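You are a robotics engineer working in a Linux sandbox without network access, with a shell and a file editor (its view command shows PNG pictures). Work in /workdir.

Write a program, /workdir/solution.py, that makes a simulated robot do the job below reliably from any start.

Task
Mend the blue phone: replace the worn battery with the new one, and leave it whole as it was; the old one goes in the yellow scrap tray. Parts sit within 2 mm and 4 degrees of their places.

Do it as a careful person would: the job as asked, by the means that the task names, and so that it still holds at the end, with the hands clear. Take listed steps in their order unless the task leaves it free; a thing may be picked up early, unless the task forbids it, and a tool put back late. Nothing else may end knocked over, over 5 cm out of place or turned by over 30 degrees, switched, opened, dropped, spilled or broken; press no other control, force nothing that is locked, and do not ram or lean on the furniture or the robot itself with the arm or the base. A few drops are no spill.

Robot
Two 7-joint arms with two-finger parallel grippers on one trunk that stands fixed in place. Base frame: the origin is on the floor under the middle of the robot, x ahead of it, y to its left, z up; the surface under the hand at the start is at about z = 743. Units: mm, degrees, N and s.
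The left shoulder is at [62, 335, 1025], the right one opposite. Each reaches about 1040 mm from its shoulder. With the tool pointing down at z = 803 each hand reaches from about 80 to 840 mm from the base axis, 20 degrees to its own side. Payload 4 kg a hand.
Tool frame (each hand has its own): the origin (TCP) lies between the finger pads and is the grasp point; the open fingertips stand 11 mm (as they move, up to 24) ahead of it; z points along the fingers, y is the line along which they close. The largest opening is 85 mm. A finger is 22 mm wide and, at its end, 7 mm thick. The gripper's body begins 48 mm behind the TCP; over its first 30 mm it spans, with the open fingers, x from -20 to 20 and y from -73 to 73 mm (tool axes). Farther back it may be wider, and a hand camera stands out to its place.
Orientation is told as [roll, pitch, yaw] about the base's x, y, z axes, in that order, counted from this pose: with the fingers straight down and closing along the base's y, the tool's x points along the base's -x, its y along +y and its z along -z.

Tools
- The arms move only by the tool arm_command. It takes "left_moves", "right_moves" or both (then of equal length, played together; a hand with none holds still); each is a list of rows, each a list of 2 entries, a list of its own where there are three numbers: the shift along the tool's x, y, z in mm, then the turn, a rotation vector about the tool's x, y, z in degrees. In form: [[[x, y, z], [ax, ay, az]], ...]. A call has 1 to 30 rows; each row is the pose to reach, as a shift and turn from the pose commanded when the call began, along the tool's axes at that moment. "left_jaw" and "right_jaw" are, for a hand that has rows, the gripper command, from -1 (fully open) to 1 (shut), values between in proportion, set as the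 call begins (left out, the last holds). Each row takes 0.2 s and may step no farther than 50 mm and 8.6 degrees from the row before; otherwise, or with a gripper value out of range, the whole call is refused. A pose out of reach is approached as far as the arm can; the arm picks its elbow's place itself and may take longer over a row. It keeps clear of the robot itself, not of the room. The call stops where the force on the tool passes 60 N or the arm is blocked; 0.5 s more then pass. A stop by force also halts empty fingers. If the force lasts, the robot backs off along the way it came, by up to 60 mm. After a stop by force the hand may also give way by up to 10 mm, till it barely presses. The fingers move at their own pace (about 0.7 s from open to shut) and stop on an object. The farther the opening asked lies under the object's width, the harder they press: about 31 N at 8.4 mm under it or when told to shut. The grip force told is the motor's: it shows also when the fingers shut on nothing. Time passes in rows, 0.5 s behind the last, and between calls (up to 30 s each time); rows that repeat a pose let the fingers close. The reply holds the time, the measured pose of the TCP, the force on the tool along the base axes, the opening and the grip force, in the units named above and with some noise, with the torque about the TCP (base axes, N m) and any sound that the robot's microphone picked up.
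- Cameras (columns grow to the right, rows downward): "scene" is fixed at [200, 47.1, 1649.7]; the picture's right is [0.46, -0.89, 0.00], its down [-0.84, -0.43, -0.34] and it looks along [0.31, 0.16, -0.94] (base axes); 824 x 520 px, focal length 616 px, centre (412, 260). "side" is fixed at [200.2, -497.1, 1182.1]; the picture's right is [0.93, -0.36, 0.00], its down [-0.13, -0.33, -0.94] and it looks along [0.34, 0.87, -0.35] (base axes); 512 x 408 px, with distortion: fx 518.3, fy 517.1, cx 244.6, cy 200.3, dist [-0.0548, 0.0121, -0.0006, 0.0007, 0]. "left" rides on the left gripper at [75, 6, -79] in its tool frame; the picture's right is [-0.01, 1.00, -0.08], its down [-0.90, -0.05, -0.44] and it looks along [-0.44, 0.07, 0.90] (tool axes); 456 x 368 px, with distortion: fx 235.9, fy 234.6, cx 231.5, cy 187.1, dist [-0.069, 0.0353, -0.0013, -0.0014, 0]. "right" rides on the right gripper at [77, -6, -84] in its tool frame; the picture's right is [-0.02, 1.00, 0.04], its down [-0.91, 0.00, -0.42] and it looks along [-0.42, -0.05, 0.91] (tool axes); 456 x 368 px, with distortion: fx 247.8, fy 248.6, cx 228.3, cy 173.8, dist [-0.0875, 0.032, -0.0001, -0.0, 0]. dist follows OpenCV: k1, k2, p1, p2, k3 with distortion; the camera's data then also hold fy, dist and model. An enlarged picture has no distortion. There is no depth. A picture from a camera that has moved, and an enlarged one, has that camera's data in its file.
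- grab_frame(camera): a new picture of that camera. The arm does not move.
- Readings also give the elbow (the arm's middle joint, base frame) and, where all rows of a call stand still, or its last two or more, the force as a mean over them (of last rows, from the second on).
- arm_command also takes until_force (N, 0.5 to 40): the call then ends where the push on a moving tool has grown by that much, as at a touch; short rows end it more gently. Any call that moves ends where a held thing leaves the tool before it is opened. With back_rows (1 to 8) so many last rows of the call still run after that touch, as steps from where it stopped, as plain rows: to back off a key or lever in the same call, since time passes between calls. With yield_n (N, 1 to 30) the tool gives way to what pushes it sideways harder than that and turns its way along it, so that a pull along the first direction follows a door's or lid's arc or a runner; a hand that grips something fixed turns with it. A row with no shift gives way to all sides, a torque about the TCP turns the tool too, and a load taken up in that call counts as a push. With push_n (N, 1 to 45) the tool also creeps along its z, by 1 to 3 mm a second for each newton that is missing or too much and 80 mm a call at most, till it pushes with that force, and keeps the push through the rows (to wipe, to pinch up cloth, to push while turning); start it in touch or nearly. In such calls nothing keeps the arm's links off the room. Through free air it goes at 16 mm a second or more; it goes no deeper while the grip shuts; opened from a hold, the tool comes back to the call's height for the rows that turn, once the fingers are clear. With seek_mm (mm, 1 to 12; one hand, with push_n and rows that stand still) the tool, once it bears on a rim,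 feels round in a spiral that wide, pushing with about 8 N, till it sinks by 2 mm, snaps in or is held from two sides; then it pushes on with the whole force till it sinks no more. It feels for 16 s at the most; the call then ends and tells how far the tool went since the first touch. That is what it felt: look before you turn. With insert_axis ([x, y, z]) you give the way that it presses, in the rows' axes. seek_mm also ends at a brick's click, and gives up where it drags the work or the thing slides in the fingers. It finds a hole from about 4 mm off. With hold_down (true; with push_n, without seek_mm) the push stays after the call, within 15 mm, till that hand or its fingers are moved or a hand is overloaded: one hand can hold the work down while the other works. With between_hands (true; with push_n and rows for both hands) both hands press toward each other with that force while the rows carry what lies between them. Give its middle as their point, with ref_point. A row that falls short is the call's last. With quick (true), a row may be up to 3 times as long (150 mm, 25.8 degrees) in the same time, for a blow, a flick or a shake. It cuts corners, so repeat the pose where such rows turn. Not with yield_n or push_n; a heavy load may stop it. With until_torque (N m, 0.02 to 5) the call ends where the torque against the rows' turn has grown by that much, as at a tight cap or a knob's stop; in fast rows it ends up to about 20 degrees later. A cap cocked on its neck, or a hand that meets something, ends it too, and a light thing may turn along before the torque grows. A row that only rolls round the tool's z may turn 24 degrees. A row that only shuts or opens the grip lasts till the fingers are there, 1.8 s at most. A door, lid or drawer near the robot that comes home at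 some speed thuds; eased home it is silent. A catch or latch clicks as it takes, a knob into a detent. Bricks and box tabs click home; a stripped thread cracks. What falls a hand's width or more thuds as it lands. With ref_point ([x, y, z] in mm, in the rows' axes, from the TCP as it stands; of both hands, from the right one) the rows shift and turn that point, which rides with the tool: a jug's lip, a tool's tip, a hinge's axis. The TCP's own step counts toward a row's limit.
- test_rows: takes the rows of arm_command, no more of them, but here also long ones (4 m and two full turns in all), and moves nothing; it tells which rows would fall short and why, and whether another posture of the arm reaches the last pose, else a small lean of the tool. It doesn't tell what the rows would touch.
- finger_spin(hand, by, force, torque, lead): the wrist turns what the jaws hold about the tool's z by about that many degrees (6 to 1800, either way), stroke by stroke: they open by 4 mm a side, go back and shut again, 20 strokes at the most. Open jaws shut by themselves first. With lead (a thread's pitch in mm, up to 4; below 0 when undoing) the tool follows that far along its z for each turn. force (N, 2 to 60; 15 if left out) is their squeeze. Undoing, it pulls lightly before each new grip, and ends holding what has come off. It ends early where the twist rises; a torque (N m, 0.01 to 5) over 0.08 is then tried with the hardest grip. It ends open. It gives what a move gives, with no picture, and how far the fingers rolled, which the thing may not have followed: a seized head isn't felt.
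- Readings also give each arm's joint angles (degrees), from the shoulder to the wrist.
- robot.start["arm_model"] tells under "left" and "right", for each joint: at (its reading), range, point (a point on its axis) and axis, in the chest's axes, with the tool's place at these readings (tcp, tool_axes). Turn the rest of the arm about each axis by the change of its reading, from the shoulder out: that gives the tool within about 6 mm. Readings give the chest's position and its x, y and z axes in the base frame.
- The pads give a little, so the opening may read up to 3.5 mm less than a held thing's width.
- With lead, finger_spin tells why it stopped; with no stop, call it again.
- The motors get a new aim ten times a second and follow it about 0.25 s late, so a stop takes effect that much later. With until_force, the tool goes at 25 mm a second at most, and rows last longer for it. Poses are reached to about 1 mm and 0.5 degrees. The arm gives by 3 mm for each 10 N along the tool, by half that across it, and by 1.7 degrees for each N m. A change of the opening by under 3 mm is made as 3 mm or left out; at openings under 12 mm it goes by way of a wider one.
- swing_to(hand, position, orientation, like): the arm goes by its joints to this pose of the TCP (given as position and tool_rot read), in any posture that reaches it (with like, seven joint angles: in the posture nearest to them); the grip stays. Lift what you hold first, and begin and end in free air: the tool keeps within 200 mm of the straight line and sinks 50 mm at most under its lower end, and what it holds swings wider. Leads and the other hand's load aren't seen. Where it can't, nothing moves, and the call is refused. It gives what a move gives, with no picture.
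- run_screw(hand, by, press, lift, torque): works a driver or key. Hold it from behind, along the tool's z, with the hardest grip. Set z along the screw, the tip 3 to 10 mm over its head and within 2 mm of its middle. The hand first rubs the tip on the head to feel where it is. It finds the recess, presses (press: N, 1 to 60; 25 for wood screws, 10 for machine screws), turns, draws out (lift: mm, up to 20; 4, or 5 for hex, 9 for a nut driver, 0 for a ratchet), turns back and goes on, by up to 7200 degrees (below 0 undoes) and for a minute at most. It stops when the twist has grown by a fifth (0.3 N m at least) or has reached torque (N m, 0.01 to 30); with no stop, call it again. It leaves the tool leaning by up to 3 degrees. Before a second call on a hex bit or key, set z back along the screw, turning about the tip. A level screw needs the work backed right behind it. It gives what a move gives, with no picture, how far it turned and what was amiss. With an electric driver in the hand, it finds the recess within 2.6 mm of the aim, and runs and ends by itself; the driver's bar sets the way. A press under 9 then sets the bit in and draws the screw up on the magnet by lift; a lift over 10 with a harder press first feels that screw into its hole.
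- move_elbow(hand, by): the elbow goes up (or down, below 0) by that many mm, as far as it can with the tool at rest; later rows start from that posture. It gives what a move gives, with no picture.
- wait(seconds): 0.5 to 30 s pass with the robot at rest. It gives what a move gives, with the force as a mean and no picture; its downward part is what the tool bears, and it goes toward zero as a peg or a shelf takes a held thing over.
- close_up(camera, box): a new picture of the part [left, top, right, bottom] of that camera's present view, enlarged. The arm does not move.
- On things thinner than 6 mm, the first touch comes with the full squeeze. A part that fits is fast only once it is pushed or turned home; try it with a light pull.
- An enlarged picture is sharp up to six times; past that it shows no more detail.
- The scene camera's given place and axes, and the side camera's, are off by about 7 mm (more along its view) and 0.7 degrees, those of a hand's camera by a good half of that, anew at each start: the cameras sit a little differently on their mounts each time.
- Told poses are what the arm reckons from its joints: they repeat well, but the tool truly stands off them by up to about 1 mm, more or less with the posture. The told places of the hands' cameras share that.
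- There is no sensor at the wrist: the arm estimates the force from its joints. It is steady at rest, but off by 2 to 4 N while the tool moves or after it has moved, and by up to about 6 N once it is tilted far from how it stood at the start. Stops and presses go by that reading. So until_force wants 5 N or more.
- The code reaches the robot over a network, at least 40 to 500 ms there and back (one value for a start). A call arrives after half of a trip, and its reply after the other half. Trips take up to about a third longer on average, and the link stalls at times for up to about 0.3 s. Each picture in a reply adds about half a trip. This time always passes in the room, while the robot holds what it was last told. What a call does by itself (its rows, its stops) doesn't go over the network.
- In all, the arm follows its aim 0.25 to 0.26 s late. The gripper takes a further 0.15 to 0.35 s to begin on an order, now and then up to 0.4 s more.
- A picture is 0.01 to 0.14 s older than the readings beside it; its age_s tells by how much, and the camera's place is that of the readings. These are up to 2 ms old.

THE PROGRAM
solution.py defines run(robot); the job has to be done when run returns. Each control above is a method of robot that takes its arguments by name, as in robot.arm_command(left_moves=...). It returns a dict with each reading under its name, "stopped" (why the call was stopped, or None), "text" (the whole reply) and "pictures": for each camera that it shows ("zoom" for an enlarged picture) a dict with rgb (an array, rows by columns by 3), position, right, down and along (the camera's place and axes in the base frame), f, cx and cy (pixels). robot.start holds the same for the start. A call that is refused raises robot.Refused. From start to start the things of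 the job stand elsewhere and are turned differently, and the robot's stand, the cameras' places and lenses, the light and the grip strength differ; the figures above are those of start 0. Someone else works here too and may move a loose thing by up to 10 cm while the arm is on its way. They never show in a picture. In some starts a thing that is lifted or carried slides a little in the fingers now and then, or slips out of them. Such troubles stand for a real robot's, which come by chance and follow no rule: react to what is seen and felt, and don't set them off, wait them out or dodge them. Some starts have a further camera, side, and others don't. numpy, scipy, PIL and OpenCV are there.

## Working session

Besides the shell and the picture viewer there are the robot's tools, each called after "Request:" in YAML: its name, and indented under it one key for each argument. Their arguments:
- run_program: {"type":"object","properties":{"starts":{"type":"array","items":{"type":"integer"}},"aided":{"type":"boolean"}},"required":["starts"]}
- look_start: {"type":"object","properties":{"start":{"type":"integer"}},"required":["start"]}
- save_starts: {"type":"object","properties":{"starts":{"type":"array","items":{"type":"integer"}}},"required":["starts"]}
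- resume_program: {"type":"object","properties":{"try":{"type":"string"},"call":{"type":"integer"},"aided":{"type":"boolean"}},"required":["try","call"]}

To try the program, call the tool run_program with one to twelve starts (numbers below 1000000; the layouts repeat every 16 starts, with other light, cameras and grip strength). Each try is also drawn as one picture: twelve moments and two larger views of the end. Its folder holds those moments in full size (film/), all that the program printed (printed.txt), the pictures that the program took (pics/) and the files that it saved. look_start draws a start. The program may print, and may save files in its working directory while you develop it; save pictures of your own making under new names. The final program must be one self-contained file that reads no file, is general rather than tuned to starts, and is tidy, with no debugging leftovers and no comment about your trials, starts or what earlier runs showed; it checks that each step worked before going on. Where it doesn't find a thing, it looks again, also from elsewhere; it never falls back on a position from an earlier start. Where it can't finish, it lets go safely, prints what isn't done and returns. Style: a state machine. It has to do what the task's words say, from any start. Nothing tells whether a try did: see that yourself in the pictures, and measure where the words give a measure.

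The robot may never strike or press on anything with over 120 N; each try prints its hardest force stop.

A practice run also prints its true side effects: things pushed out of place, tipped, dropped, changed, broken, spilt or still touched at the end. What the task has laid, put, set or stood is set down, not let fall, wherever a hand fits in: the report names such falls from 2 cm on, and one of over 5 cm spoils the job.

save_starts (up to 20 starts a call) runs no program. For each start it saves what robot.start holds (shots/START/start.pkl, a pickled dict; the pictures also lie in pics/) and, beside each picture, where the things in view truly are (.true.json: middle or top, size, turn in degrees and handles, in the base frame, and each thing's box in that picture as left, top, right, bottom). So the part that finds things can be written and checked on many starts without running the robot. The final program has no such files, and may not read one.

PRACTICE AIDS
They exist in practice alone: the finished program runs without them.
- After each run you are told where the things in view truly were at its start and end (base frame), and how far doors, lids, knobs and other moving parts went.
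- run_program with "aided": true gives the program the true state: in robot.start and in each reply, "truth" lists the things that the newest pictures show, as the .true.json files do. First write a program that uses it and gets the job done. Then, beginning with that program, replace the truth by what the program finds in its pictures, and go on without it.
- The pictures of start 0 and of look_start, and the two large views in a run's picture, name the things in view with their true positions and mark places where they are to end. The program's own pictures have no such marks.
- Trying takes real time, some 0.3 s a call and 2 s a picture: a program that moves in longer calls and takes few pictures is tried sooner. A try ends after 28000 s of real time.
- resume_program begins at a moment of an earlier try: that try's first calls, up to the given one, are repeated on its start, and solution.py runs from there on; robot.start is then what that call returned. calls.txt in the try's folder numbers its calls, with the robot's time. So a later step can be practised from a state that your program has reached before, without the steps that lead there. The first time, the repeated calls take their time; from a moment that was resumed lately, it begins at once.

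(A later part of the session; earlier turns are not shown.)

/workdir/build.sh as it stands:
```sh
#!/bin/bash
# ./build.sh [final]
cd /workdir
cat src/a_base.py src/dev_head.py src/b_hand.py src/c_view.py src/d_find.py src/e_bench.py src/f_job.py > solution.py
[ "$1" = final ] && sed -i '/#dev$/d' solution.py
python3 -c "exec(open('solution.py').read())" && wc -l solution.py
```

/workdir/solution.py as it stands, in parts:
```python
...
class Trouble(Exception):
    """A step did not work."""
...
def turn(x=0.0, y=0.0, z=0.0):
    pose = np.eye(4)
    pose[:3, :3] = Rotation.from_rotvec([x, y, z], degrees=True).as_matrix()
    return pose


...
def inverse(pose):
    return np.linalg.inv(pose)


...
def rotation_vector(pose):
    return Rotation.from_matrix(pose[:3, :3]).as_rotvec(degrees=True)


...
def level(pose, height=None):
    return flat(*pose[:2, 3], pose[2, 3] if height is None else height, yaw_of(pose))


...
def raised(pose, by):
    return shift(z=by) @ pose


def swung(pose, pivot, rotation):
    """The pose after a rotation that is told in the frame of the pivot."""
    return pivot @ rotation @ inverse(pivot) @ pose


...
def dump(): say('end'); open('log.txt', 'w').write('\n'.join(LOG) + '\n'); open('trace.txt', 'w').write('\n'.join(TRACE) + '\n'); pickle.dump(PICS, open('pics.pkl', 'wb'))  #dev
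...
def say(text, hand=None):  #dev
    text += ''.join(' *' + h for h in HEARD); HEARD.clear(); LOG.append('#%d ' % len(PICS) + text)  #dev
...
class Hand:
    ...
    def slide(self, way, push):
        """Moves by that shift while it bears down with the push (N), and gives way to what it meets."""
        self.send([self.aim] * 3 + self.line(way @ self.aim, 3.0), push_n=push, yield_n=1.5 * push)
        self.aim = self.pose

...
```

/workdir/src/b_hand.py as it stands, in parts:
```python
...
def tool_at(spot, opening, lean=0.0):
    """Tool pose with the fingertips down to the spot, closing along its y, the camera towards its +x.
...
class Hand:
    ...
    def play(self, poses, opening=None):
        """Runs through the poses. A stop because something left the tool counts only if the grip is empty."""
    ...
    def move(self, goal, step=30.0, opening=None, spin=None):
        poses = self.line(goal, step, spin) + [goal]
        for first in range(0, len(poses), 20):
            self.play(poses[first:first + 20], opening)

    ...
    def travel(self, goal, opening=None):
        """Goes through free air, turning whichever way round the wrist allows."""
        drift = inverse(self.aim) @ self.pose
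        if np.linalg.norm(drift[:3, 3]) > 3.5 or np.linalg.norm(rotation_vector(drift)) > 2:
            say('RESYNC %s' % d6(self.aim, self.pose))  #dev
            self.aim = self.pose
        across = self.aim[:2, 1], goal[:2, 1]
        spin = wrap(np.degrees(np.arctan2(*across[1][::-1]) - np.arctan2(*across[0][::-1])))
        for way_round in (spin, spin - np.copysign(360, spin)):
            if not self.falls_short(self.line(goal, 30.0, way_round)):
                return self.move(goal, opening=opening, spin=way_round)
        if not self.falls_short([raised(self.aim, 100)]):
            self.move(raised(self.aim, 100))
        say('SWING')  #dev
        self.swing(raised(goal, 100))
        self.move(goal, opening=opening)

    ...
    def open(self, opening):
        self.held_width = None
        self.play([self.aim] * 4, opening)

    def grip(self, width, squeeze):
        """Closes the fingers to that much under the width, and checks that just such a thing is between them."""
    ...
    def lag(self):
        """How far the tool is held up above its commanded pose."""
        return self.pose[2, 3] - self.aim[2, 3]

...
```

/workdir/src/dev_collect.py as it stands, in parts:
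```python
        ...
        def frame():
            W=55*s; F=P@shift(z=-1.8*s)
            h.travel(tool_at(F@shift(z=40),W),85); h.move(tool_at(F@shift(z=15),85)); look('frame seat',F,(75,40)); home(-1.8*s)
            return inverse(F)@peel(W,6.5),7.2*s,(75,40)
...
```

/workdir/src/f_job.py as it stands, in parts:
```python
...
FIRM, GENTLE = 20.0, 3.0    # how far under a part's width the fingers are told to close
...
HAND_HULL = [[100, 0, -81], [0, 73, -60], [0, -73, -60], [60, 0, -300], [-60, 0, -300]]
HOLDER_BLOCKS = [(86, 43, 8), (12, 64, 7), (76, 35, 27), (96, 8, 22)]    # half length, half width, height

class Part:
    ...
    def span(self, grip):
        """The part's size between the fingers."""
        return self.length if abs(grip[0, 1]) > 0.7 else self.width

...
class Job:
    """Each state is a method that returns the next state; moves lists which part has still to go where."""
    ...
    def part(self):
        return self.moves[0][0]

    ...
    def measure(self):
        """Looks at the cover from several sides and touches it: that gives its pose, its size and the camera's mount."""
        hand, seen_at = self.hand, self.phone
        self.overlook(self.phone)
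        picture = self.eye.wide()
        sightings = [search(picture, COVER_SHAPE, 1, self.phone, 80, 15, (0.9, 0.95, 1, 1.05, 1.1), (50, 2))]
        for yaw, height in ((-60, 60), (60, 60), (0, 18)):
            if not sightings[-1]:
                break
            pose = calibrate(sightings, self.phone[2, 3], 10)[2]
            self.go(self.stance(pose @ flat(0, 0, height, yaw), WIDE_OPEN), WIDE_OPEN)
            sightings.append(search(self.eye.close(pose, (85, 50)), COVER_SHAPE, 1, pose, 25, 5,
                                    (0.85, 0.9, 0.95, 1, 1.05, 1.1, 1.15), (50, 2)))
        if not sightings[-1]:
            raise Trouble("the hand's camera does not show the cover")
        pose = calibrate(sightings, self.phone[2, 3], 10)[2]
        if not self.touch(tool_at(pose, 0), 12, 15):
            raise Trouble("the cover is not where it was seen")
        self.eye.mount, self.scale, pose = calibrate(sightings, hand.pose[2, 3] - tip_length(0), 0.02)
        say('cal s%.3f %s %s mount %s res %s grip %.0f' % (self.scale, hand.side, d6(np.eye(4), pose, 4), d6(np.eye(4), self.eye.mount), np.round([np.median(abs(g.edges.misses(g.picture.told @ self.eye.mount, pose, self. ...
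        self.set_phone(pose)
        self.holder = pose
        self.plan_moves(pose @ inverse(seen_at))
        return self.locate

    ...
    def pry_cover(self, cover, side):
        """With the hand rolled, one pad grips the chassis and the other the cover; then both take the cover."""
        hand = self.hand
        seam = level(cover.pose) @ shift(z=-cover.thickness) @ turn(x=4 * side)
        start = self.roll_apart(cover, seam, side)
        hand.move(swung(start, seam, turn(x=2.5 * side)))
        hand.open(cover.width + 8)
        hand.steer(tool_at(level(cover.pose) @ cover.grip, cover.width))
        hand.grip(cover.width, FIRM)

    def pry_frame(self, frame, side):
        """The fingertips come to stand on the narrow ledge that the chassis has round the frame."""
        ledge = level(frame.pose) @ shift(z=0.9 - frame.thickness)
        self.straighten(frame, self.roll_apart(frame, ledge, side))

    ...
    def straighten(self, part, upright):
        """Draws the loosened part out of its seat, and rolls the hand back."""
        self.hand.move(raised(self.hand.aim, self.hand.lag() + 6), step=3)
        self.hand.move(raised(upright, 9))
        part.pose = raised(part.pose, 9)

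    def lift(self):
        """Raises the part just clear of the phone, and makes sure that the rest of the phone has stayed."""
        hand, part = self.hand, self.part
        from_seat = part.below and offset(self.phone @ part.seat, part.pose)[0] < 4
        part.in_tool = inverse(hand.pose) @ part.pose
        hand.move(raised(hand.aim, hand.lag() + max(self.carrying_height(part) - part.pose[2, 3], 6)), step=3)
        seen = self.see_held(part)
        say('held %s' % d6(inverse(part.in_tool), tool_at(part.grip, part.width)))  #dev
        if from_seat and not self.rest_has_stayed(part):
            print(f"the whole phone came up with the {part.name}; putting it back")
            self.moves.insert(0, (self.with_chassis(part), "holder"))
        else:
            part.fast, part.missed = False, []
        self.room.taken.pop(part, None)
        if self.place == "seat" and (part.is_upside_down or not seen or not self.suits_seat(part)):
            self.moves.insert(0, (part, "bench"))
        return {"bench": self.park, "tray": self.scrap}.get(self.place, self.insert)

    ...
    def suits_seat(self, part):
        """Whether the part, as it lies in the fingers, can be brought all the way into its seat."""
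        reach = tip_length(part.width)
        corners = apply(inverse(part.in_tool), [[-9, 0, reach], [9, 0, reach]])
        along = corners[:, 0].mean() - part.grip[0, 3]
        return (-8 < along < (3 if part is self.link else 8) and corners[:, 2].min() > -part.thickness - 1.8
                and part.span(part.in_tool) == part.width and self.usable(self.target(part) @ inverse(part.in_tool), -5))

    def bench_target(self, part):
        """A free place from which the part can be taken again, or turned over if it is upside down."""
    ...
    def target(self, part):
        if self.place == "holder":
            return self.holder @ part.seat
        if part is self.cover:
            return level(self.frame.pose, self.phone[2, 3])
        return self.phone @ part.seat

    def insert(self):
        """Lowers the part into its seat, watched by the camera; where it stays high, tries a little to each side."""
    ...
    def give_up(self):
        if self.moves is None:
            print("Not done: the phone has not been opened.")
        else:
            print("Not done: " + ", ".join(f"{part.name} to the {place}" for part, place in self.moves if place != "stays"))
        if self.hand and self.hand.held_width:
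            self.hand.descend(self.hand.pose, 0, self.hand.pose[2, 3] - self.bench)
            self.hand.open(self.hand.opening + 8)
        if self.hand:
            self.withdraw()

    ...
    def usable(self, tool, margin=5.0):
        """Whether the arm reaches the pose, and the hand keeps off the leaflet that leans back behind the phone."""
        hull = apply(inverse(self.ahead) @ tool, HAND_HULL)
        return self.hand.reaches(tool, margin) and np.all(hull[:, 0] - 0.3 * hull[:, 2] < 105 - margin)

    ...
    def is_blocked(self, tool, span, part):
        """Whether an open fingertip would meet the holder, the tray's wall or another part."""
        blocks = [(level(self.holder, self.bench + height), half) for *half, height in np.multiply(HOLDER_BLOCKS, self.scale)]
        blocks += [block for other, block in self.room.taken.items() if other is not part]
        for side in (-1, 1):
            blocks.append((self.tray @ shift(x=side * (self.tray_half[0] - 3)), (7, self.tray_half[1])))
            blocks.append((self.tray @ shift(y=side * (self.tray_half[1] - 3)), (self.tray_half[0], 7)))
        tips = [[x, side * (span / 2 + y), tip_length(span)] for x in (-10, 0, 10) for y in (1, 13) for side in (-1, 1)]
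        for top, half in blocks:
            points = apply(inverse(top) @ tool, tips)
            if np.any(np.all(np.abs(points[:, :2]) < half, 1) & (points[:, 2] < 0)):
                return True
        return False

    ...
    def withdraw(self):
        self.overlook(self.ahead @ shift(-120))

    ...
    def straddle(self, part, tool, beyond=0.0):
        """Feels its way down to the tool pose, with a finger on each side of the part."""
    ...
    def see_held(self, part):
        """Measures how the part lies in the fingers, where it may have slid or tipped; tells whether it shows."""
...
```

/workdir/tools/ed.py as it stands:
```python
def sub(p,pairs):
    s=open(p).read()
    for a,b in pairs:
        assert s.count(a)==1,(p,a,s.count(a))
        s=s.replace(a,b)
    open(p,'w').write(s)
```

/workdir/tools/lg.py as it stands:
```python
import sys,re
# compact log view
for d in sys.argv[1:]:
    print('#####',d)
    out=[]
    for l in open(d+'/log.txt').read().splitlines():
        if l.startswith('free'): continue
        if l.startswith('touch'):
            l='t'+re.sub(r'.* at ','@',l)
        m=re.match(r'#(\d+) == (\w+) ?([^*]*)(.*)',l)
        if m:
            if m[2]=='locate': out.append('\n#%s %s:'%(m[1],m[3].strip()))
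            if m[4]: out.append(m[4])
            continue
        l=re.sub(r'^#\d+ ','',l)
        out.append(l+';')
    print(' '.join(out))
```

```bash
cd /workdir && python3 - <<'E'
import sys; sys.path.insert(0,'tools')
from ed import sub
sub('src/b_hand.py',[
('''        if np.linalg.norm(drift[:3, 3]) > 3.5 or np.linalg.norm(rotation_vector(drift)) > 2:
''','''        if not self.held_width and (np.linalg.norm(drift[:3, 3]) > 3.5 or np.linalg.norm(rotation_vector(drift)) > 2):
''')])
sub('src/f_job.py',[
('''        seen = self.see_held(part)
        say('held %s' ''','''        say('lag %.1f' % hand.lag())  #dev
        if from_seat and hand.lag() < -6:
            hand.move(raised(hand.aim, hand.lag()), step=3)
            hand.open(part.width + 8)
            part.pose = self.phone @ part.seat
            raise Trouble(f"the {part.name} still sticks in its seat")
        seen = self.see_held(part)
        say('held %s' '''),
('''        """Looks at the cover from several sides and touches it: that gives its pose, its size and the camera's mount."""
''','''        """Looks at the cover from several sides and touches it, for its pose, its size and the camera's mount."""
'''),
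('''        return (-8 < along < (3 if part is self.link else 8) and corners[:, 2].min() > -part.thickness - 1.8
                and part.span(part.in_tool) == part.width and self.usable(self.target(part) @ inverse(part.in_tool), -5))
''','''        return (-8 < along < (3 if part is self.link else 8) and corners[:, 2].min() > -part.thickness - 1.8
                and part.span(part.in_tool) == part.width
                and self.usable(self.target(part) @ inverse(part.in_tool), -5))
'''),
('''            print("Not done: " + ", ".join(f"{part.name} to the {place}" for part, place in self.moves if place != "stays"))
''','''            left = [f"{part.name} to the {place}" for part, place in self.moves if place != "stays"]
            print("Not done: " + ", ".join(left))
'''),
('''        blocks = [(level(self.holder, self.bench + height), half) for *half, height in np.multiply(HOLDER_BLOCKS, self.scale)]
''','''        blocks = [(level(self.holder, self.bench + height), half) for *half, height in HOLDER_BLOCKS * self.scale]
'''),
('HOLDER_BLOCKS = [(86, 43, 8), (12, 64, 7), (76, 35, 27), (96, 8, 22)]','HOLDER_BLOCKS = np.array([(86, 43, 8), (12, 64, 7), (76, 35, 27), (96, 8, 22)])'),
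])
E
cat > src/t_frame.py <<'E'


class FrameJob(Job):
    n = 0
    def plan_moves(self, c):
        Job.plan_moves(self, c)
        self.moves = [(self.cover, "bench")] + [(self.frame, "seat")] * 8
    def next_move(self):
        self.frame.fast = True; self.frame.pulls = 0
        return Job.next_move(self) if self.n < 9 else self.finish
    def roll_apart(self, part, spot, side):
        if part is self.cover: return Job.roll_apart(self, part, spot, side)
        v = self.n % 3; self.n += 1; side = 1
        say('V%d' % v)
        if v == 0: return Job.roll_apart(self, part, spot, side)
        hand = self.hand
        self.straddle(part, tool_at(spot, part.width))
        hand.grip(part.width, FIRM)
        start = hand.aim
        for angles in ([0, 0, 0, 1, 2, 3, 4, 5], range(6, 8), range(8, 10), range(10, 12)):
            hand.play([swung(raised(start, -4 if v == 1 else -14), spot, turn(x=angle * side)) for angle in angles])
            say('roll %d F%.0f' % (angles[-1] * side, hand.force[2]))
        return start
    def finish(self): self.withdraw()
def run(robot):
    try: return FrameJob(robot).run()
    finally: dump()
E
./build.sh && cat src/t_frame.py >> solution.py
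```

```text
1450 solution.py
```

Request:
run_program:
  starts: [135,136,137,140,6]
  aided: true

```text
start 135: the program ran to its end; ended at 852 s after 875 calls; force stops 0; side effects: none; picture: runs/051_start135/film.png
truly, at the start (base frame, mm): new battery middle [512.0, -20.0, 762.0], turned 124.0 degrees; phone chassis middle [654.0, 99.0, 775.0], turned -86.0 degrees; blue back cover middle [654.0, 99.0, 779.0], turned -86.0 degrees; scrap top [700.0, -29.0, 751.0], turned -66.0 degrees; blue parts board middle [642.0, 326.0, 751.0], turned -26.0 degrees; small battery board middle [522.0, -49.0, 754.0], turned -65.0 degrees; white keymat middle [556.0, 551.0, 763.0], turned -78.0 degrees; blue cleaning caddy middle [622.0, -391.0, 768.0], turned -83.0 degrees; yellow scrap tray middle [700.0, -29.0, 760.0], turned -66.0 degrees
truly, at the end (base frame, mm): new battery middle [512.0, -20.0, 762.0], turned 124.0 degrees; phone chassis middle [654.0, 99.0, 775.0], turned -86.0 degrees; black inner frame middle [654.0, 99.0, 778.0], turned -85.0 degrees; blue back cover middle [649.0, 295.0, 758.0], turned -115.0 degrees; scrap top [700.0, -29.0, 751.0], turned -66.0 degrees; small battery board middle [522.0, -49.0, 754.0], turned -65.0 degrees; yellow scrap tray middle [700.0, -29.0, 760.0], turned -66.0 degrees; blue parts board middle [642.0, 326.0, 751.0], turned -26.0 degrees; blue cleaning caddy middle [622.0, -391.0, 768.0], turned -83.0 degrees; leaflet middle [901.0, 163.0, 888.0], turned -89.0 degrees

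start 136: the program ran to its end; ended at 1106 s after 1022 calls; force stops 0; side effects: none; picture: runs/051_start136/film.png
truly, at the start (base frame, mm): new battery middle [786.0, -45.0, 750.0], turned -120.0 degrees; phone chassis middle [697.0, 68.0, 763.0], turned -78.0 degrees; blue back cover middle [697.0, 68.0, 767.0], turned -78.0 degrees; scrap top [601.0, -116.0, 738.0], turned -46.0 degrees; blue parts board middle [619.0, 241.0, 737.0], turned 60.0 degrees; yellow scrap tray middle [601.0, -116.0, 747.0], turned -46.0 degrees; white keymat middle [635.0, 494.0, 750.0], turned -32.0 degrees; silver arrow pad middle [567.0, 532.0, 750.0], turned -32.0 degrees
truly, at the end (base frame, mm): new battery middle [786.0, -45.0, 750.0], turned -120.0 degrees; phone chassis middle [697.0, 68.0, 763.0], turned -78.0 degrees; black inner frame middle [697.0, 68.0, 766.0], turned -78.0 degrees; blue back cover middle [630.0, 214.0, 745.0], turned -38.0 degrees; scrap top [601.0, -116.0, 738.0], turned -46.0 degrees; yellow scrap tray middle [601.0, -116.0, 747.0], turned -46.0 degrees; blue parts board middle [619.0, 241.0, 737.0], turned 60.0 degrees; small battery board middle [785.0, -78.0, 740.0], turned -96.0 degrees; leaflet middle [927.0, 149.0, 862.0], turned -69.0 degrees

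start 137: the program ran to its end; ended at 931 s after 914 calls; force stops 0; side effects: none; picture: runs/051_start137/film.png
truly, at the start (base frame, mm): new battery middle [606.0, 5.0, 748.0], turned 129.0 degrees; phone chassis middle [694.0, 198.0, 761.0], turned -80.0 degrees; blue back cover middle [694.0, 198.0, 764.0], turned -80.0 degrees; scrap top [768.0, 37.0, 736.0], turned -65.0 degrees; small battery board middle [622.0, -19.0, 739.0], turned -51.0 degrees; blue parts board middle [603.0, 376.0, 735.0], turned -119.0 degrees; yellow scrap tray middle [768.0, 37.0, 745.0], turned -65.0 degrees
truly, at the end (base frame, mm): new battery middle [606.0, 5.0, 748.0], turned 129.0 degrees; phone chassis middle [694.0, 198.0, 761.0], turned -80.0 degrees; black inner frame middle [694.0, 198.0, 763.0], turned -80.0 degrees; blue back cover middle [603.0, 340.0, 743.0], turned -120.0 degrees; scrap top [768.0, 37.0, 736.0], turned -65.0 degrees; small battery board middle [622.0, -19.0, 739.0], turned -51.0 degrees; blue parts board middle [603.0, 376.0, 735.0], turned -119.0 degrees; yellow scrap tray middle [768.0, 37.0, 745.0], turned -65.0 degrees; leaflet middle [932.0, 273.0, 868.0], turned -87.0 degrees

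start 140: the program ran to its end; ended at 1081 s after 1036 calls; force stops 0; side effects: none; picture: runs/051_start140/film.png
truly, at the start (base frame, mm): new battery middle [451.0, -148.0, 760.0], turned -62.0 degrees; phone chassis middle [578.0, -65.0, 774.0], turned -95.0 degrees; blue back cover middle [578.0, -65.0, 778.0], turned -95.0 degrees; scrap top [604.0, -232.0, 748.0], turned -87.0 degrees; blue parts board middle [589.0, 132.0, 747.0], turned -140.0 degrees; small battery board middle [465.0, -177.0, 751.0], turned -59.0 degrees; yellow scrap tray middle [604.0, -232.0, 756.0], turned -87.0 degrees; blue cleaning caddy middle [476.0, -543.0, 764.0], turned -95.0 degrees; white keymat middle [541.0, 388.0, 760.0], turned -99.0 degrees; clear screen lens middle [607.0, 378.0, 758.0], turned -99.0 degrees; small display middle [672.0, 367.0, 758.0], turned -99.0 degrees
truly, at the end (base frame, mm): new battery middle [451.0, -148.0, 760.0], turned -62.0 degrees; phone chassis middle [578.0, -65.0, 774.0], turned -95.0 degrees; black inner frame middle [578.0, -65.0, 777.0], turned -95.0 degrees; blue back cover middle [586.0, 94.0, 755.0], turned -55.0 degrees; scrap top [604.0, -232.0, 748.0], turned -87.0 degrees; small battery board middle [465.0, -177.0, 751.0], turned -59.0 degrees; blue parts board middle [589.0, 133.0, 747.0], turned -140.0 degrees; yellow scrap tray middle [604.0, -232.0, 756.0], turned -87.0 degrees; blue cleaning caddy middle [476.0, -543.0, 764.0], turned -95.0 degrees; leaflet middle [841.0, -95.0, 867.0], turned -92.0 degrees; white spray bottle middle [615.0, -711.0, 797.0], turned -95.0 degrees
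the whole phone came up with the inner frame; putting it back
the whole phone came up with the inner frame; putting it back
the whole phone came up with the inner frame; putting it back
the whole phone came up with the inner frame; putting it back
the whole phone came up with the inner frame; putting it back

start 6: the program ran to its end; ended at 1263 s after 1065 calls; force stops 0; side effects: none; picture: runs/051_start6/film.png
truly, at the start (base frame, mm): new battery middle [478.0, 132.0, 759.0], turned -119.0 degrees; phone chassis middle [579.0, 258.0, 771.0], turned -79.0 degrees; blue back cover middle [579.0, 258.0, 775.0], turned -79.0 degrees; scrap top [652.0, 98.0, 749.0], turned -93.0 degrees; blue parts board middle [567.0, 463.0, 748.0], turned -125.0 degrees; small display middle [532.0, 682.0, 759.0], turned -100.0 degrees; clear screen lens middle [466.0, 693.0, 759.0], turned -100.0 degrees; white keymat middle [399.0, 705.0, 761.0], turned -100.0 degrees; small battery board middle [466.0, 97.0, 751.0], turned -106.0 degrees; red front cover middle [508.0, 763.0, 755.0], turned -100.0 degrees; wide parts board middle [478.0, 766.0, 751.0], turned -100.0 degrees; silver arrow pad middle [408.0, 780.0, 761.0], turned -100.0 degrees; leaflet middle [833.0, 223.0, 880.0], turned -81.0 degrees; yellow scrap tray middle [652.0, 98.0, 757.0], turned -93.0 degrees
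truly, at the end (base frame, mm): new battery middle [478.0, 132.0, 759.0], turned -119.0 degrees; phone chassis middle [579.0, 258.0, 771.0], turned -79.0 degrees; black inner frame middle [579.0, 258.0, 774.0], turned -79.0 degrees; blue back cover middle [556.0, 421.0, 755.0], turned -119.0 degrees; scrap top [652.0, 98.0, 749.0], turned -93.0 degrees; small battery board middle [466.0, 97.0, 751.0], turned -106.0 degrees; yellow scrap tray middle [652.0, 98.0, 757.0], turned -93.0 degrees; blue parts board middle [567.0, 463.0, 748.0], turned -125.0 degrees; leaflet middle [833.0, 223.0, 880.0], turned -81.0 degrees
the whole phone came up with the inner frame; putting it back
loosen: the arm keeps being stopped
```

```bash
cd /workdir; for r in runs/051_*; do echo ${r#runs/}; python3 tools/lg.py $r | grep "V[012]" | sed "s/^#[0-9]* inner frame>seat://; s/seat ([^)]*); //; s/\(rest [^;]*\);.*/\1/; s/held ([^ ]* \([^ ]*\) \([^ ]*\) \([^ ]*\)[^)]*)/h \1 \2 \3/; s/rest 1.00.*/ok/; s/roll //g" | cut -c1-200; done
```

```text
051_start135
 V0; grip 0.1 51N; 5 F7 *pop; lag 0.4; h 0 -.6 -1.6; ok
 V1; grip 0.1 51N; 5 F8 *pop; 7 F12; 9 F11; 11 F12; lag 0.3; h -.4 -.5 -.9; ok
 V2; grip 0.1 51N; 5 F20; 7 F24 *pop; 9 F24; 11 F25; lag 0.3; h -.3 -.9 -1.5; ok
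 V0; grip 0.1 51N; 5 F8 *pop; lag 0.5; h -.1 -.4 -.8; ok
 V1; grip 0.1 50N; 5 F7 *pop; 7 F10; 9 F10; 11 F12; lag 0.0; h -.2 -.6 -1.0; ok
 V2; grip 0.1 50N; 5 F21 *pop; 7 F22; 9 F21; 11 F23; lag 0.5; h -.1 -.6 -1.4; ok
 V0; grip 0.1 50N; 5 F9 *pop; lag -0.2; h -.1 -.5 -1.0; ok
 V1; grip 0.1 50N; 5 F9 *pop; 7 F10; 9 F11; 11 F13; lag -0.2; h -.1 -.6 -1.0; ok
051_start136
 V0; grip 1.0 33N; 5 F7 *pop; lag -1.4; h -.7 -.7 -1.1; ok
 V1; grip 1.0 32N; 5 F7 *pop; 7 F7; 9 F8; 11 F9; lag -1.1; h -.8 -.5 -1.6; ok
 V2; grip 1.0 33N; 5 F17 *pop; 7 F18; 9 F20; 11 F11; *pop lag 0.1; h -2.6 -3.2 -7.6; ok
 V0; grip 0.5 33N; 5 F9; 7 F8; 9 F11; 11 F13; lag 2.0; h -.5 1.8 -.3; t@4.6 F2; insert (-.3 -.6 4.5 -.1 0 -.1); t@4.5 F5; insert (-.1 .2 4.3 .2 .2 0); t@4.4 F2; insert (.9 .1 4.4 -.2 .3 -.1); t@4.5 F3
 V1; grip 0.5 32N; 5 F5 *pop; 7 F7; 9 F7; 11 F8; lag 0.1; h -.9 -.1 -1.5; ok
 V2; grip 1.0 33N; 5 F18 *pop; 7 F19; 9 F19; 11 F21; lag 0.1; h -.4 1.8 -.4; ok
 V0; grip 0.5 33N; 5 F5 *pop; lag -0.1; h -.5 -.7 -1.5; ok
 V1; grip 1.0 33N; 5 F6 *pop; 7 F8; 9 F9; 11 F9; lag 0.5; h -.5 -.7 -1.1; ok
 V2; grip 0.5 33N; 5 F16 *pop; 7 F17; 9 F19; 11 F20; lag -0.3; h -1.0 -.8 -1.8; ok
051_start137
 V0; grip -0.2 89N; 5 F9 *pop; lag 1.1; h .4 -.4 -.6; ok
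 V1; grip -0.2 89N; 5 F9 *pop; 7 F11; 9 F9; 11 F11; lag 1.1; h .4 -.4 -.6; ok
 V2; grip -0.2 89N; 5 F20; 7 F22 *pop; 9 F21; 11 F24; lag 1.1; h .3 -.1 -1.7; ok
 V0; grip -0.2 89N; 5 F7 *pop; lag 0.7; h .1 -.6 -.4; ok
 V1; grip -0.2 89N; 5 F7 *pop; 7 F7; 9 F8; 11 F10; lag 0.7; h .4 -.6 -.2; ok
 V2; grip -0.2 89N; 5 F21; 7 F22 *pop; 9 F24; 11 F25; lag 0.9; h 0 -.3 -2.1; ok
 V0; grip -0.2 89N; 5 F9 *pop; lag 0.7; h .6 -.4 -.9; ok
 V1; grip -0.2 89N; 5 F9 *pop; 7 F11; 9 F11; 11 F12; lag 1.6; h .4 -.4 -1.3; ok
051_start140
 V0; grip 0.4 75N; 5 F3; 7 F2; 9 F9 *pop; lag -1.1; h .2 -.4 -.1; rest None
 V1; grip 0.4 75N; 5 F4; 7 F4; 9 F7 *pop; 11 F11; lag -1.0; h 0 -.5 -.5; rest None
 V2; grip 0.4 75N; 5 F19; 7 F17; 9 F22 *pop; 11 F23; lag -0.5; h -.2 -1.0 -1.0; ok
 V0; grip 0.4 75N; 5 F5; 7 F3; 9 F8 *pop; lag -0.3; h .1 .3 -.2; rest None
 V1; grip 0.4 75N; 5 F4; 7 F2; 9 F8 *pop; 11 F8; lag 0.2; h .4 -.2 -.6; rest None
 V2; grip 0.4 75N; 5 F19; 7 F18; 9 F20 *pop; 11 F22; lag -0.4; h -.4 -.6 -1.3; ok
 V0; grip 0.4 74N; 5 F3; 7 F2; 9 F9 *pop; lag 0.3; h .1 -.1 0; rest None
 V1; grip 0.4 75N; 5 F4; 7 F3; 9 F0; 11 F10 *pop *pop; lag -0.4; h -.2 -.4 -.8; ok
 V2; grip 0.4 75N; 5 F19; 7 F17; 9 F22 *pop; 11 F23; lag 0.2; h -.2 -.7 -1.1; ok
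051_start6
 t@-0.2 F7; press F51 (.1 0 -.5 0); V0; grip 0.2 37N; 5 F9; 7 F8 *pop; *pop lag 0.1; h -1.8 -1.8 -4.0; rest None
 V1; grip 0.2 36N; 5 F9 *pop; 7 F10; 9 F13; 11 F13; lag -0.2; h 0 -.9 -1.1; ok
 V2; grip 0.2 37N; 5 F23; 7 F26 *pop; 9 F25; 11 F26; lag -0.1; h -1.2 -2.7 -4.8; ok
 V0; grip 0.2 36N; 5 F11 *pop; lag -1.2; h -.3 -.6 -1.6; ok
 V1; grip 0.2 36N; 5 F10 *pop; 7 F13; 9 F12; 11 F14; lag -0.9; h -.3 -.6 -1.6; ok
 V2; grip 0.2 37N; 5 F26 *pop; 7 F21 *snap; 9 F23 *pop; TROUBLE the arm keeps being stopped; lag -0.1; h -.6 -.5 -1.6; ok
 V0; grip 0.2 37N; 5 F9 *pop; lag -0.4; h -.2 -.3 -1.6; ok
 V1; grip 0.2 36N; 5 F7 *pop; 7 F10; 9 F12; 11 F11; lag -0.2; h -.3 -.8 -1.3; ok
 V2; grip 0.2 37N; 5 F27 *pop; 7 F28; 9 F24; 11 F24; lag 0.4; h -1.4 -1.7 -4.9; ok
```

```bash
cd /workdir && cat > src/t_frame.py <<'E'


class FrameJob(Job):
    n = 0
    def plan_moves(self, c):
        Job.plan_moves(self, c)
        self.moves = [(self.cover, "seat")] * 3 + [(self.cover, "bench")] + [(self.frame, "seat")] * 6
    def next_move(self):
        self.part.fast = True; self.part.pulls = 0
        return Job.next_move(self) if self.n < 10 else self.finish
    def roll_apart(self, part, spot, side):
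        v = self.n % 2; self.n += 1
        say('V%d' % v)
        hand = self.hand
        self.straddle(part, tool_at(spot, part.width))
        hand.grip(part.width, FIRM)
        start = hand.aim
        for angles in ([0, 0, 0, 1, 2, 3, 4, 5], range(6, 8), range(8, 10), range(10, 12), range(12, 14)):
            popped = "pop" in hand.sounds
            hand.play([swung(raised(start, -14), spot, turn(x=angle * side)) for angle in angles])
            say('roll %d F%.0f' % (angles[-1] * side, hand.force[2]))
            if popped or v == 0 and "pop" in hand.sounds: break
        return start
    def finish(self): self.withdraw()
def run(robot):
    try: return FrameJob(robot).run()
    finally: dump()
E
./build.sh && cat src/t_frame.py >> solution.py
```

```text
1450 solution.py
```

Request:
run_program:
  starts: [140,6,136,1]
  aided: true

```text
start 140: the program ran to its end; ended at 1156 s after 1093 calls; force stops 0; side effects: none; picture: runs/052_start140/film.png
truly, at the start (base frame, mm): new battery middle [451.0, -148.0, 760.0], turned -62.0 degrees; phone chassis middle [578.0, -65.0, 774.0], turned -95.0 degrees; blue back cover middle [578.0, -65.0, 778.0], turned -95.0 degrees; scrap top [604.0, -232.0, 748.0], turned -87.0 degrees; blue parts board middle [589.0, 132.0, 747.0], turned -140.0 degrees; small battery board middle [465.0, -177.0, 751.0], turned -59.0 degrees; yellow scrap tray middle [604.0, -232.0, 756.0], turned -87.0 degrees; blue cleaning caddy middle [476.0, -543.0, 764.0], turned -95.0 degrees; white keymat middle [541.0, 388.0, 760.0], turned -99.0 degrees; clear screen lens middle [607.0, 378.0, 758.0], turned -99.0 degrees; small display middle [672.0, 367.0, 758.0], turned -99.0 degrees
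truly, at the end (base frame, mm): new battery middle [451.0, -148.0, 760.0], turned -62.0 degrees; phone chassis middle [578.0, -65.0, 774.0], turned -95.0 degrees; black inner frame middle [578.0, -65.0, 777.0], turned -95.0 degrees; blue back cover middle [586.0, 94.0, 755.0], turned -55.0 degrees; scrap top [604.0, -232.0, 748.0], turned -87.0 degrees; small battery board middle [465.0, -177.0, 751.0], turned -59.0 degrees; blue parts board middle [589.0, 132.0, 747.0], turned -140.0 degrees; blue cleaning caddy middle [476.0, -543.0, 764.0], turned -95.0 degrees; yellow scrap tray middle [604.0, -232.0, 756.0], turned -87.0 degrees; white spray bottle middle [615.0, -711.0, 797.0], turned -95.0 degrees; leaflet middle [841.0, -95.0, 867.0], turned -92.0 degrees
the whole phone came up with the back cover; putting it back
fasten: the inner frame does not sit right

start 6: the program ran to its end; ended at 1204 s after 992 calls; force stops 0; side effects: none; picture: runs/052_start6/film.png
truly, at the start (base frame, mm): new battery middle [478.0, 132.0, 759.0], turned -119.0 degrees; phone chassis middle [579.0, 258.0, 771.0], turned -79.0 degrees; blue back cover middle [579.0, 258.0, 775.0], turned -79.0 degrees; scrap top [652.0, 98.0, 749.0], turned -93.0 degrees; blue parts board middle [567.0, 463.0, 748.0], turned -125.0 degrees; small display middle [532.0, 682.0, 759.0], turned -100.0 degrees; clear screen lens middle [466.0, 693.0, 759.0], turned -100.0 degrees; white keymat middle [399.0, 705.0, 761.0], turned -100.0 degrees; small battery board middle [466.0, 97.0, 751.0], turned -106.0 degrees; red front cover middle [508.0, 763.0, 755.0], turned -100.0 degrees; wide parts board middle [478.0, 766.0, 751.0], turned -100.0 degrees; silver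 arrow pad middle [408.0, 780.0, 761.0], turned -100.0 degrees; leaflet middle [833.0, 223.0, 880.0], turned -81.0 degrees; yellow scrap tray middle [652.0, 98.0, 757.0], turned -93.0 degrees
truly, at the end (base frame, mm): new battery middle [478.0, 132.0, 759.0], turned -119.0 degrees; phone chassis middle [579.0, 258.0, 771.0], turned -79.0 degrees; black inner frame middle [579.0, 258.0, 774.0], turned -79.0 degrees; blue back cover middle [558.0, 421.0, 755.0], turned -119.0 degrees; scrap top [652.0, 98.0, 749.0], turned -93.0 degrees; small battery board middle [466.0, 97.0, 751.0], turned -106.0 degrees; yellow scrap tray middle [652.0, 98.0, 757.0], turned -93.0 degrees; blue parts board middle [567.0, 463.0, 748.0], turned -125.0 degrees; leaflet middle [833.0, 223.0, 880.0], turned -81.0 degrees
loosen: the arm keeps being stopped
the whole phone came up with the back cover; putting it back
loosen: the arm keeps being stopped
the whole phone came up with the back cover; putting it back
loosen: the arm keeps being stopped
the whole phone came up with the back cover; putting it back
loosen: the arm keeps being stopped
the whole phone came up with the inner frame; putting it back

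start 136: the program ran to its end; ended at 1313 s after 1194 calls; force stops 0; side effects: none; picture: runs/052_start136/film.png
truly, at the start (base frame, mm): new battery middle [786.0, -45.0, 750.0], turned -120.0 degrees; phone chassis middle [697.0, 68.0, 763.0], turned -78.0 degrees; blue back cover middle [697.0, 68.0, 767.0], turned -78.0 degrees; scrap top [601.0, -116.0, 738.0], turned -46.0 degrees; blue parts board middle [619.0, 241.0, 737.0], turned 60.0 degrees; yellow scrap tray middle [601.0, -116.0, 747.0], turned -46.0 degrees; white keymat middle [635.0, 494.0, 750.0], turned -32.0 degrees; silver arrow pad middle [567.0, 532.0, 750.0], turned -32.0 degrees
truly, at the end (base frame, mm): new battery middle [786.0, -45.0, 750.0], turned -120.0 degrees; phone chassis middle [697.0, 68.0, 763.0], turned -78.0 degrees; black inner frame middle [697.0, 68.0, 766.0], turned -78.0 degrees; blue back cover middle [629.0, 214.0, 745.0], turned -38.0 degrees; scrap top [601.0, -116.0, 738.0], turned -46.0 degrees; yellow scrap tray middle [601.0, -116.0, 747.0], turned -46.0 degrees; blue parts board middle [619.0, 241.0, 737.0], turned 60.0 degrees; small battery board middle [785.0, -78.0, 740.0], turned -96.0 degrees; leaflet middle [927.0, 149.0, 862.0], turned -69.0 degrees
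loosen: the arm keeps being stopped
the whole phone came up with the back cover; putting it back
loosen: the arm keeps being stopped
the whole phone came up with the back cover; putting it back
the whole phone came up with the back cover; putting it back
the whole phone came up with the inner frame; putting it back

start 1: the program ran to its end; ended at 990 s after 987 calls; force stops 0; side effects: none; picture: runs/052_start1/film.png
truly, at the start (base frame, mm): new battery middle [435.0, 90.0, 762.0], turned -83.0 degrees; phone chassis middle [595.0, 164.0, 774.0], turned -88.0 degrees; blue back cover middle [595.0, 164.0, 778.0], turned -88.0 degrees; scrap top [637.0, 5.0, 750.0], turned -98.0 degrees; blue parts board middle [562.0, 360.0, 750.0], turned -89.0 degrees; small battery board middle [426.0, 56.0, 753.0], turned -99.0 degrees; yellow scrap tray middle [637.0, 5.0, 759.0], turned -98.0 degrees; blue cleaning caddy middle [553.0, -323.0, 767.0], turned -88.0 degrees; white keymat middle [501.0, 590.0, 763.0], turned -73.0 degrees; leaflet middle [830.0, 180.0, 884.0], turned -92.0 degrees; clear screen lens middle [565.0, 609.0, 761.0], turned -73.0 degrees
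truly, at the end (base frame, mm): new battery middle [435.0, 90.0, 762.0], turned -83.0 degrees; phone chassis middle [595.0, 164.0, 774.0], turned -88.0 degrees; black inner frame middle [595.0, 164.0, 777.0], turned -88.0 degrees; blue back cover middle [570.0, 308.0, 757.0], turned -88.0 degrees; scrap top [637.0, 5.0, 750.0], turned -98.0 degrees; small battery board middle [426.0, 56.0, 753.0], turned -99.0 degrees; blue parts board middle [562.0, 360.0, 750.0], turned -89.0 degrees; yellow scrap tray middle [637.0, 5.0, 759.0], turned -98.0 degrees; blue cleaning caddy middle [553.0, -323.0, 767.0], turned -88.0 degrees; leaflet middle [830.0, 180.0, 884.0], turned -92.0 degrees; white spray bottle middle [686.0, -514.0, 799.0], turned -81.0 degrees
```

```bash
cd /workdir && for r in runs/052_*; do echo ${r#runs/}; python3 tools/lg.py $r | grep "V[012]" | sed "s/^#[0-9]* inner frame>seat:/F/; s/^#[0-9]* back cover>[a-z]*:/C/; s/seat ([^)]*); //; s/\(rest [^;]*\);.*/\1/; s/held ([^ ]* \([^ ]*\) \([^ ]*\) \([^ ]*\)[^)]*)/h \1 \2 \3/; s/rest 1.00.*/ok/; s/roll //g" | cut -c1-160; done
```

```text
052_start1
C V0; grip 0.4 64N; 5 F29 *pop *pop; grip 0.1 64N *snap; lag 0.1; h -.1 -.6 -.3; ok
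C V1; grip 0.4 64N; 5 F27 *pop *pop; 7 F28 *snap; grip 0.1 64N; lag 0.7; h -.4 0 -.1; ok
C V0; grip 0.4 64N; 5 F25 *pop; grip 0.1 64N; lag 0.4; h -.2 -.7 .1; ok
C V1; grip 0.4 64N; 5 F25 *pop; 7 F26; grip 0.1 64N; lag 0.4; h -.1 -.7 .1; ok
F V0; grip -0.1 64N; 5 F26 *pop; lag 0.5; h -.7 -1.0 -2.7; ok
F V1; grip -0.1 64N; 5 F23; 7 F23 *pop; 9 F25; lag 0.6; h -.7 -1.1 -1.6; ok
F V0; grip -0.1 63N; 5 F24; 7 F26 *pop; lag 0.5; h -1.0 -.5 -2.1; ok
F V1; grip -0.1 63N; 5 F24; 7 F27 *pop; 9 F29; lag 0.1; h -.6 -1.0 -1.7; ok
F V0; grip 0.4 63N; 5 F24; 7 F25 *pop; lag 0.5; h -.6 -1.0 -2.0; ok
F V1; grip -0.1 64N; 5 F22; 7 F23 *pop; 9 F25; lag 1.0; h -.1 1.2 -.3; ok
052_start136
C V0; grip 0.6 33N; TROUBLE the arm keeps being stopped; *pop lag -0.6; h -3.1 -5.7 -8.5; rest None
C V1; grip 0.6 32N; -5 F18 *pop; -7 F16; grip -0.2 33N; lag -0.1; h -.5 -.7 .2; ok
C V0; grip 0.6 32N; TROUBLE the arm keeps being stopped; *pop lag -0.4; h -3.0 -5.2 -8.6; rest None
C V1; grip 0.6 33N; -5 F16 *pop; -7 F15; grip -0.2 33N; lag -0.7; h -.6 -1.4 -.3; ok
C V0; grip 0.6 32N; 5 F14; 7 F12; 9 F12; 11 F11; 13 F8; grip 0.2 34N; lag 0.4 *pop; h .1 .8 1.4; rest None
C V1; grip 0.2 33N; -5 F18 *pop; -7 F16; grip -0.2 33N; lag -0.0; h -.5 -.8 -.1; ok
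C V0; grip 0.6 33N; 5 F13 *pop *pop; grip 0.2 33N *snap; lag -0.3; h -.3 -.7 -.1; ok
F t@-0.8 F2; press F52 (-.2 -.5 -.5 -.1); V1; grip -0.1 33N; 5 F15 *pop; 7 F15; *pop lag -0.3; h -2.0 -2.6 -4.8; rest None
F V0; grip -0.1 33N; -5 F19 *pop; lag -0.7; h 0 -1.4 1.1; ok
F t@-0.8 F4; press F51 (0 -.5 -.5 -.1); V1; grip -0.1 33N; 5 F18 *pop; 7 F18; lag -0.9; h -.8 -1.2 -1.5; ok
052_start140
C V0; grip 0.8 75N; 5 F24; 7 F23; 9 F18 *pop *pop; grip 0.0 75N *snap *snap; lag -1.4 *pop; h 0 -.7 -.1; rest None
C V1; grip 1.1 75N; -5 F21 *pop; -7 F23; grip 0.5 75N; lag -1.3; h -.4 -1.4 -.5; ok
C V0; grip 0.8 75N; 5 F22 *pop; grip 0.5 75N; lag -1.2; h 0 -2.7 -.2; ok
C V1; grip 0.8 75N; 5 F19 *pop; 7 F22; grip 0.0 75N; lag -1.3; h -.2 -2.2 .1; ok
C V0; grip 0.8 74N; 5 F23; 7 F20; 9 F26 *pop; grip 0.5 75N; lag -1.5; h 0 -2.2 .5; ok
F V1; grip 0.3 75N; 5 F21; 7 F20; 9 F24 *pop; 11 F23; lag -1.6; h -1.0 -.6 -2.7; ok
F V0; grip 0.3 75N; 5 F20; 7 F18; 9 F22 *pop; lag -1.2; h -.8 -.9 -1.3; ok
F V1; grip 0.3 75N; 5 F16; 7 F14; 9 F20 *pop; 11 F20; lag -1.1; h -.6 -1.4 -.8; ok
F V0; grip 0.3 75N; 5 F19; 7 F17; 9 F21 *pop; lag -1.1; h -.5 -1.3 -.9; ok
F V1; grip 0.3 75N; 5 F17; 7 F16; 9 F23 *pop; 11 F23; lag -0.8; h -.3 -1.4 -.8; ok
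052_start6
C V0; grip 0.6 36N; 5 F22; 7 F18; 9 F17; 11 F15; TROUBLE the arm keeps being stopped; *pop lag 0.3; h -5.6 -8.0 -16.9; rest None
C V1; grip 0.6 37N; -5 F22; -7 F22; -9 F16 *pop *snap; TROUBLE the arm keeps being stopped; *pop lag -0.5; h 4.8 -7.3 15.3; rest None
C V0; grip 0.6 37N; 5 F22; 7 F21; 9 F17; 11 F16; 13 F14; grip 0.3 36N; lag -0.7 *pop; h -.1 .2 -.2; ok
C V1; grip 0.6 37N; 5 F22; 7 F21; 9 F18; TROUBLE the arm keeps being stopped; *pop *pop *pop lag -0.6; h -4.9 -6.7 -14.6; rest None
C V0; grip 0.6 37N; -5 F22 *pop; grip 0.3 37N; lag -0.1 *pop; h -.1 .6 0; ok
C V1; grip 0.6 37N; 5 F22; 7 F22; 9 F19; 11 F17; 13 F15; grip 0.3 37N; lag -0.4 *pop; h -.3 .3 .3; ok
C V0; grip 0.6 37N; 5 F23; 7 F22; 9 F19; 11 F18; 13 F16; grip -0.1 38N *pop; lag -0.3 *pop; h -.4 0 -.1; ok
F V1; grip 0.2 37N; 5 F20; 7 F23; TROUBLE the arm keeps being stopped; *pop lag -0.7; h -1.3 -1.7 -2.8; rest None
F V0; grip -0.2 36N; -5 F28 *pop; lag -0.6; h .3 -.4 1.7; ok
F V1; grip -0.2 37N; 5 F26 *pop; 7 F26; lag 0.2; h -1.0 -.6 -1.3; ok
```

```bash
cd /workdir && python3 - <<'E'
import sys; sys.path.insert(0,'tools')
from ed import sub
sub('src/f_job.py',[
('start = self.roll_apart(cover, seam, side)','start = self.roll_apart(cover, seam, side, 0.0)'),
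('self.straighten(frame, self.roll_apart(frame, ledge, side))','self.straighten(frame, self.roll_apart(frame, ledge, -side, 0.15))'),
('''    def roll_apart(self, part, spot, side):
        """Grips at the spot, bears down and rolls until the snap fit pops; returns the pose before the roll."""
''','''    def roll_apart(self, part, spot, side, bearing):
        """Grips at the spot, bears down and rolls until the snap fit pops; returns the pose before the roll.

        Bearing tells how deep the arm may aim, in mm for each newton of the grip, without making the pads slide.
        """
'''),
('''        start = hand.aim
        for angles in (range(0, 6), range(6, 8), range(8, 10), range(10, 12)):
            hand.play([swung(raised(start, -4), spot, turn(x=angle * side)) for angle in angles])
''','''        start, depth = hand.aim, np.clip(bearing * hand.squeeze, 4, 14)
        for angles in (range(0, 6), range(6, 8), range(8, 10), range(10, 12)):
            hand.play([swung(raised(start, -depth), spot, turn(x=angle * side)) for angle in angles])
'''),
])
E
cat > src/t_frame.py <<'E'


class FrameJob(Job):
    def plan_moves(self, c):
        Job.plan_moves(self, c)
        self.moves = [(self.cover, "bench")] + [(self.frame, "seat")] * 8
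    def next_move(self):
        self.part.fast = True; self.part.pulls = 0
        return Job.next_move(self)
    def finish(self): self.withdraw()
def run(robot):
    try: return FrameJob(robot).run()
    finally: dump()
E
./build.sh && cat src/t_frame.py >> solution.py
```

```text
1453 solution.py
```

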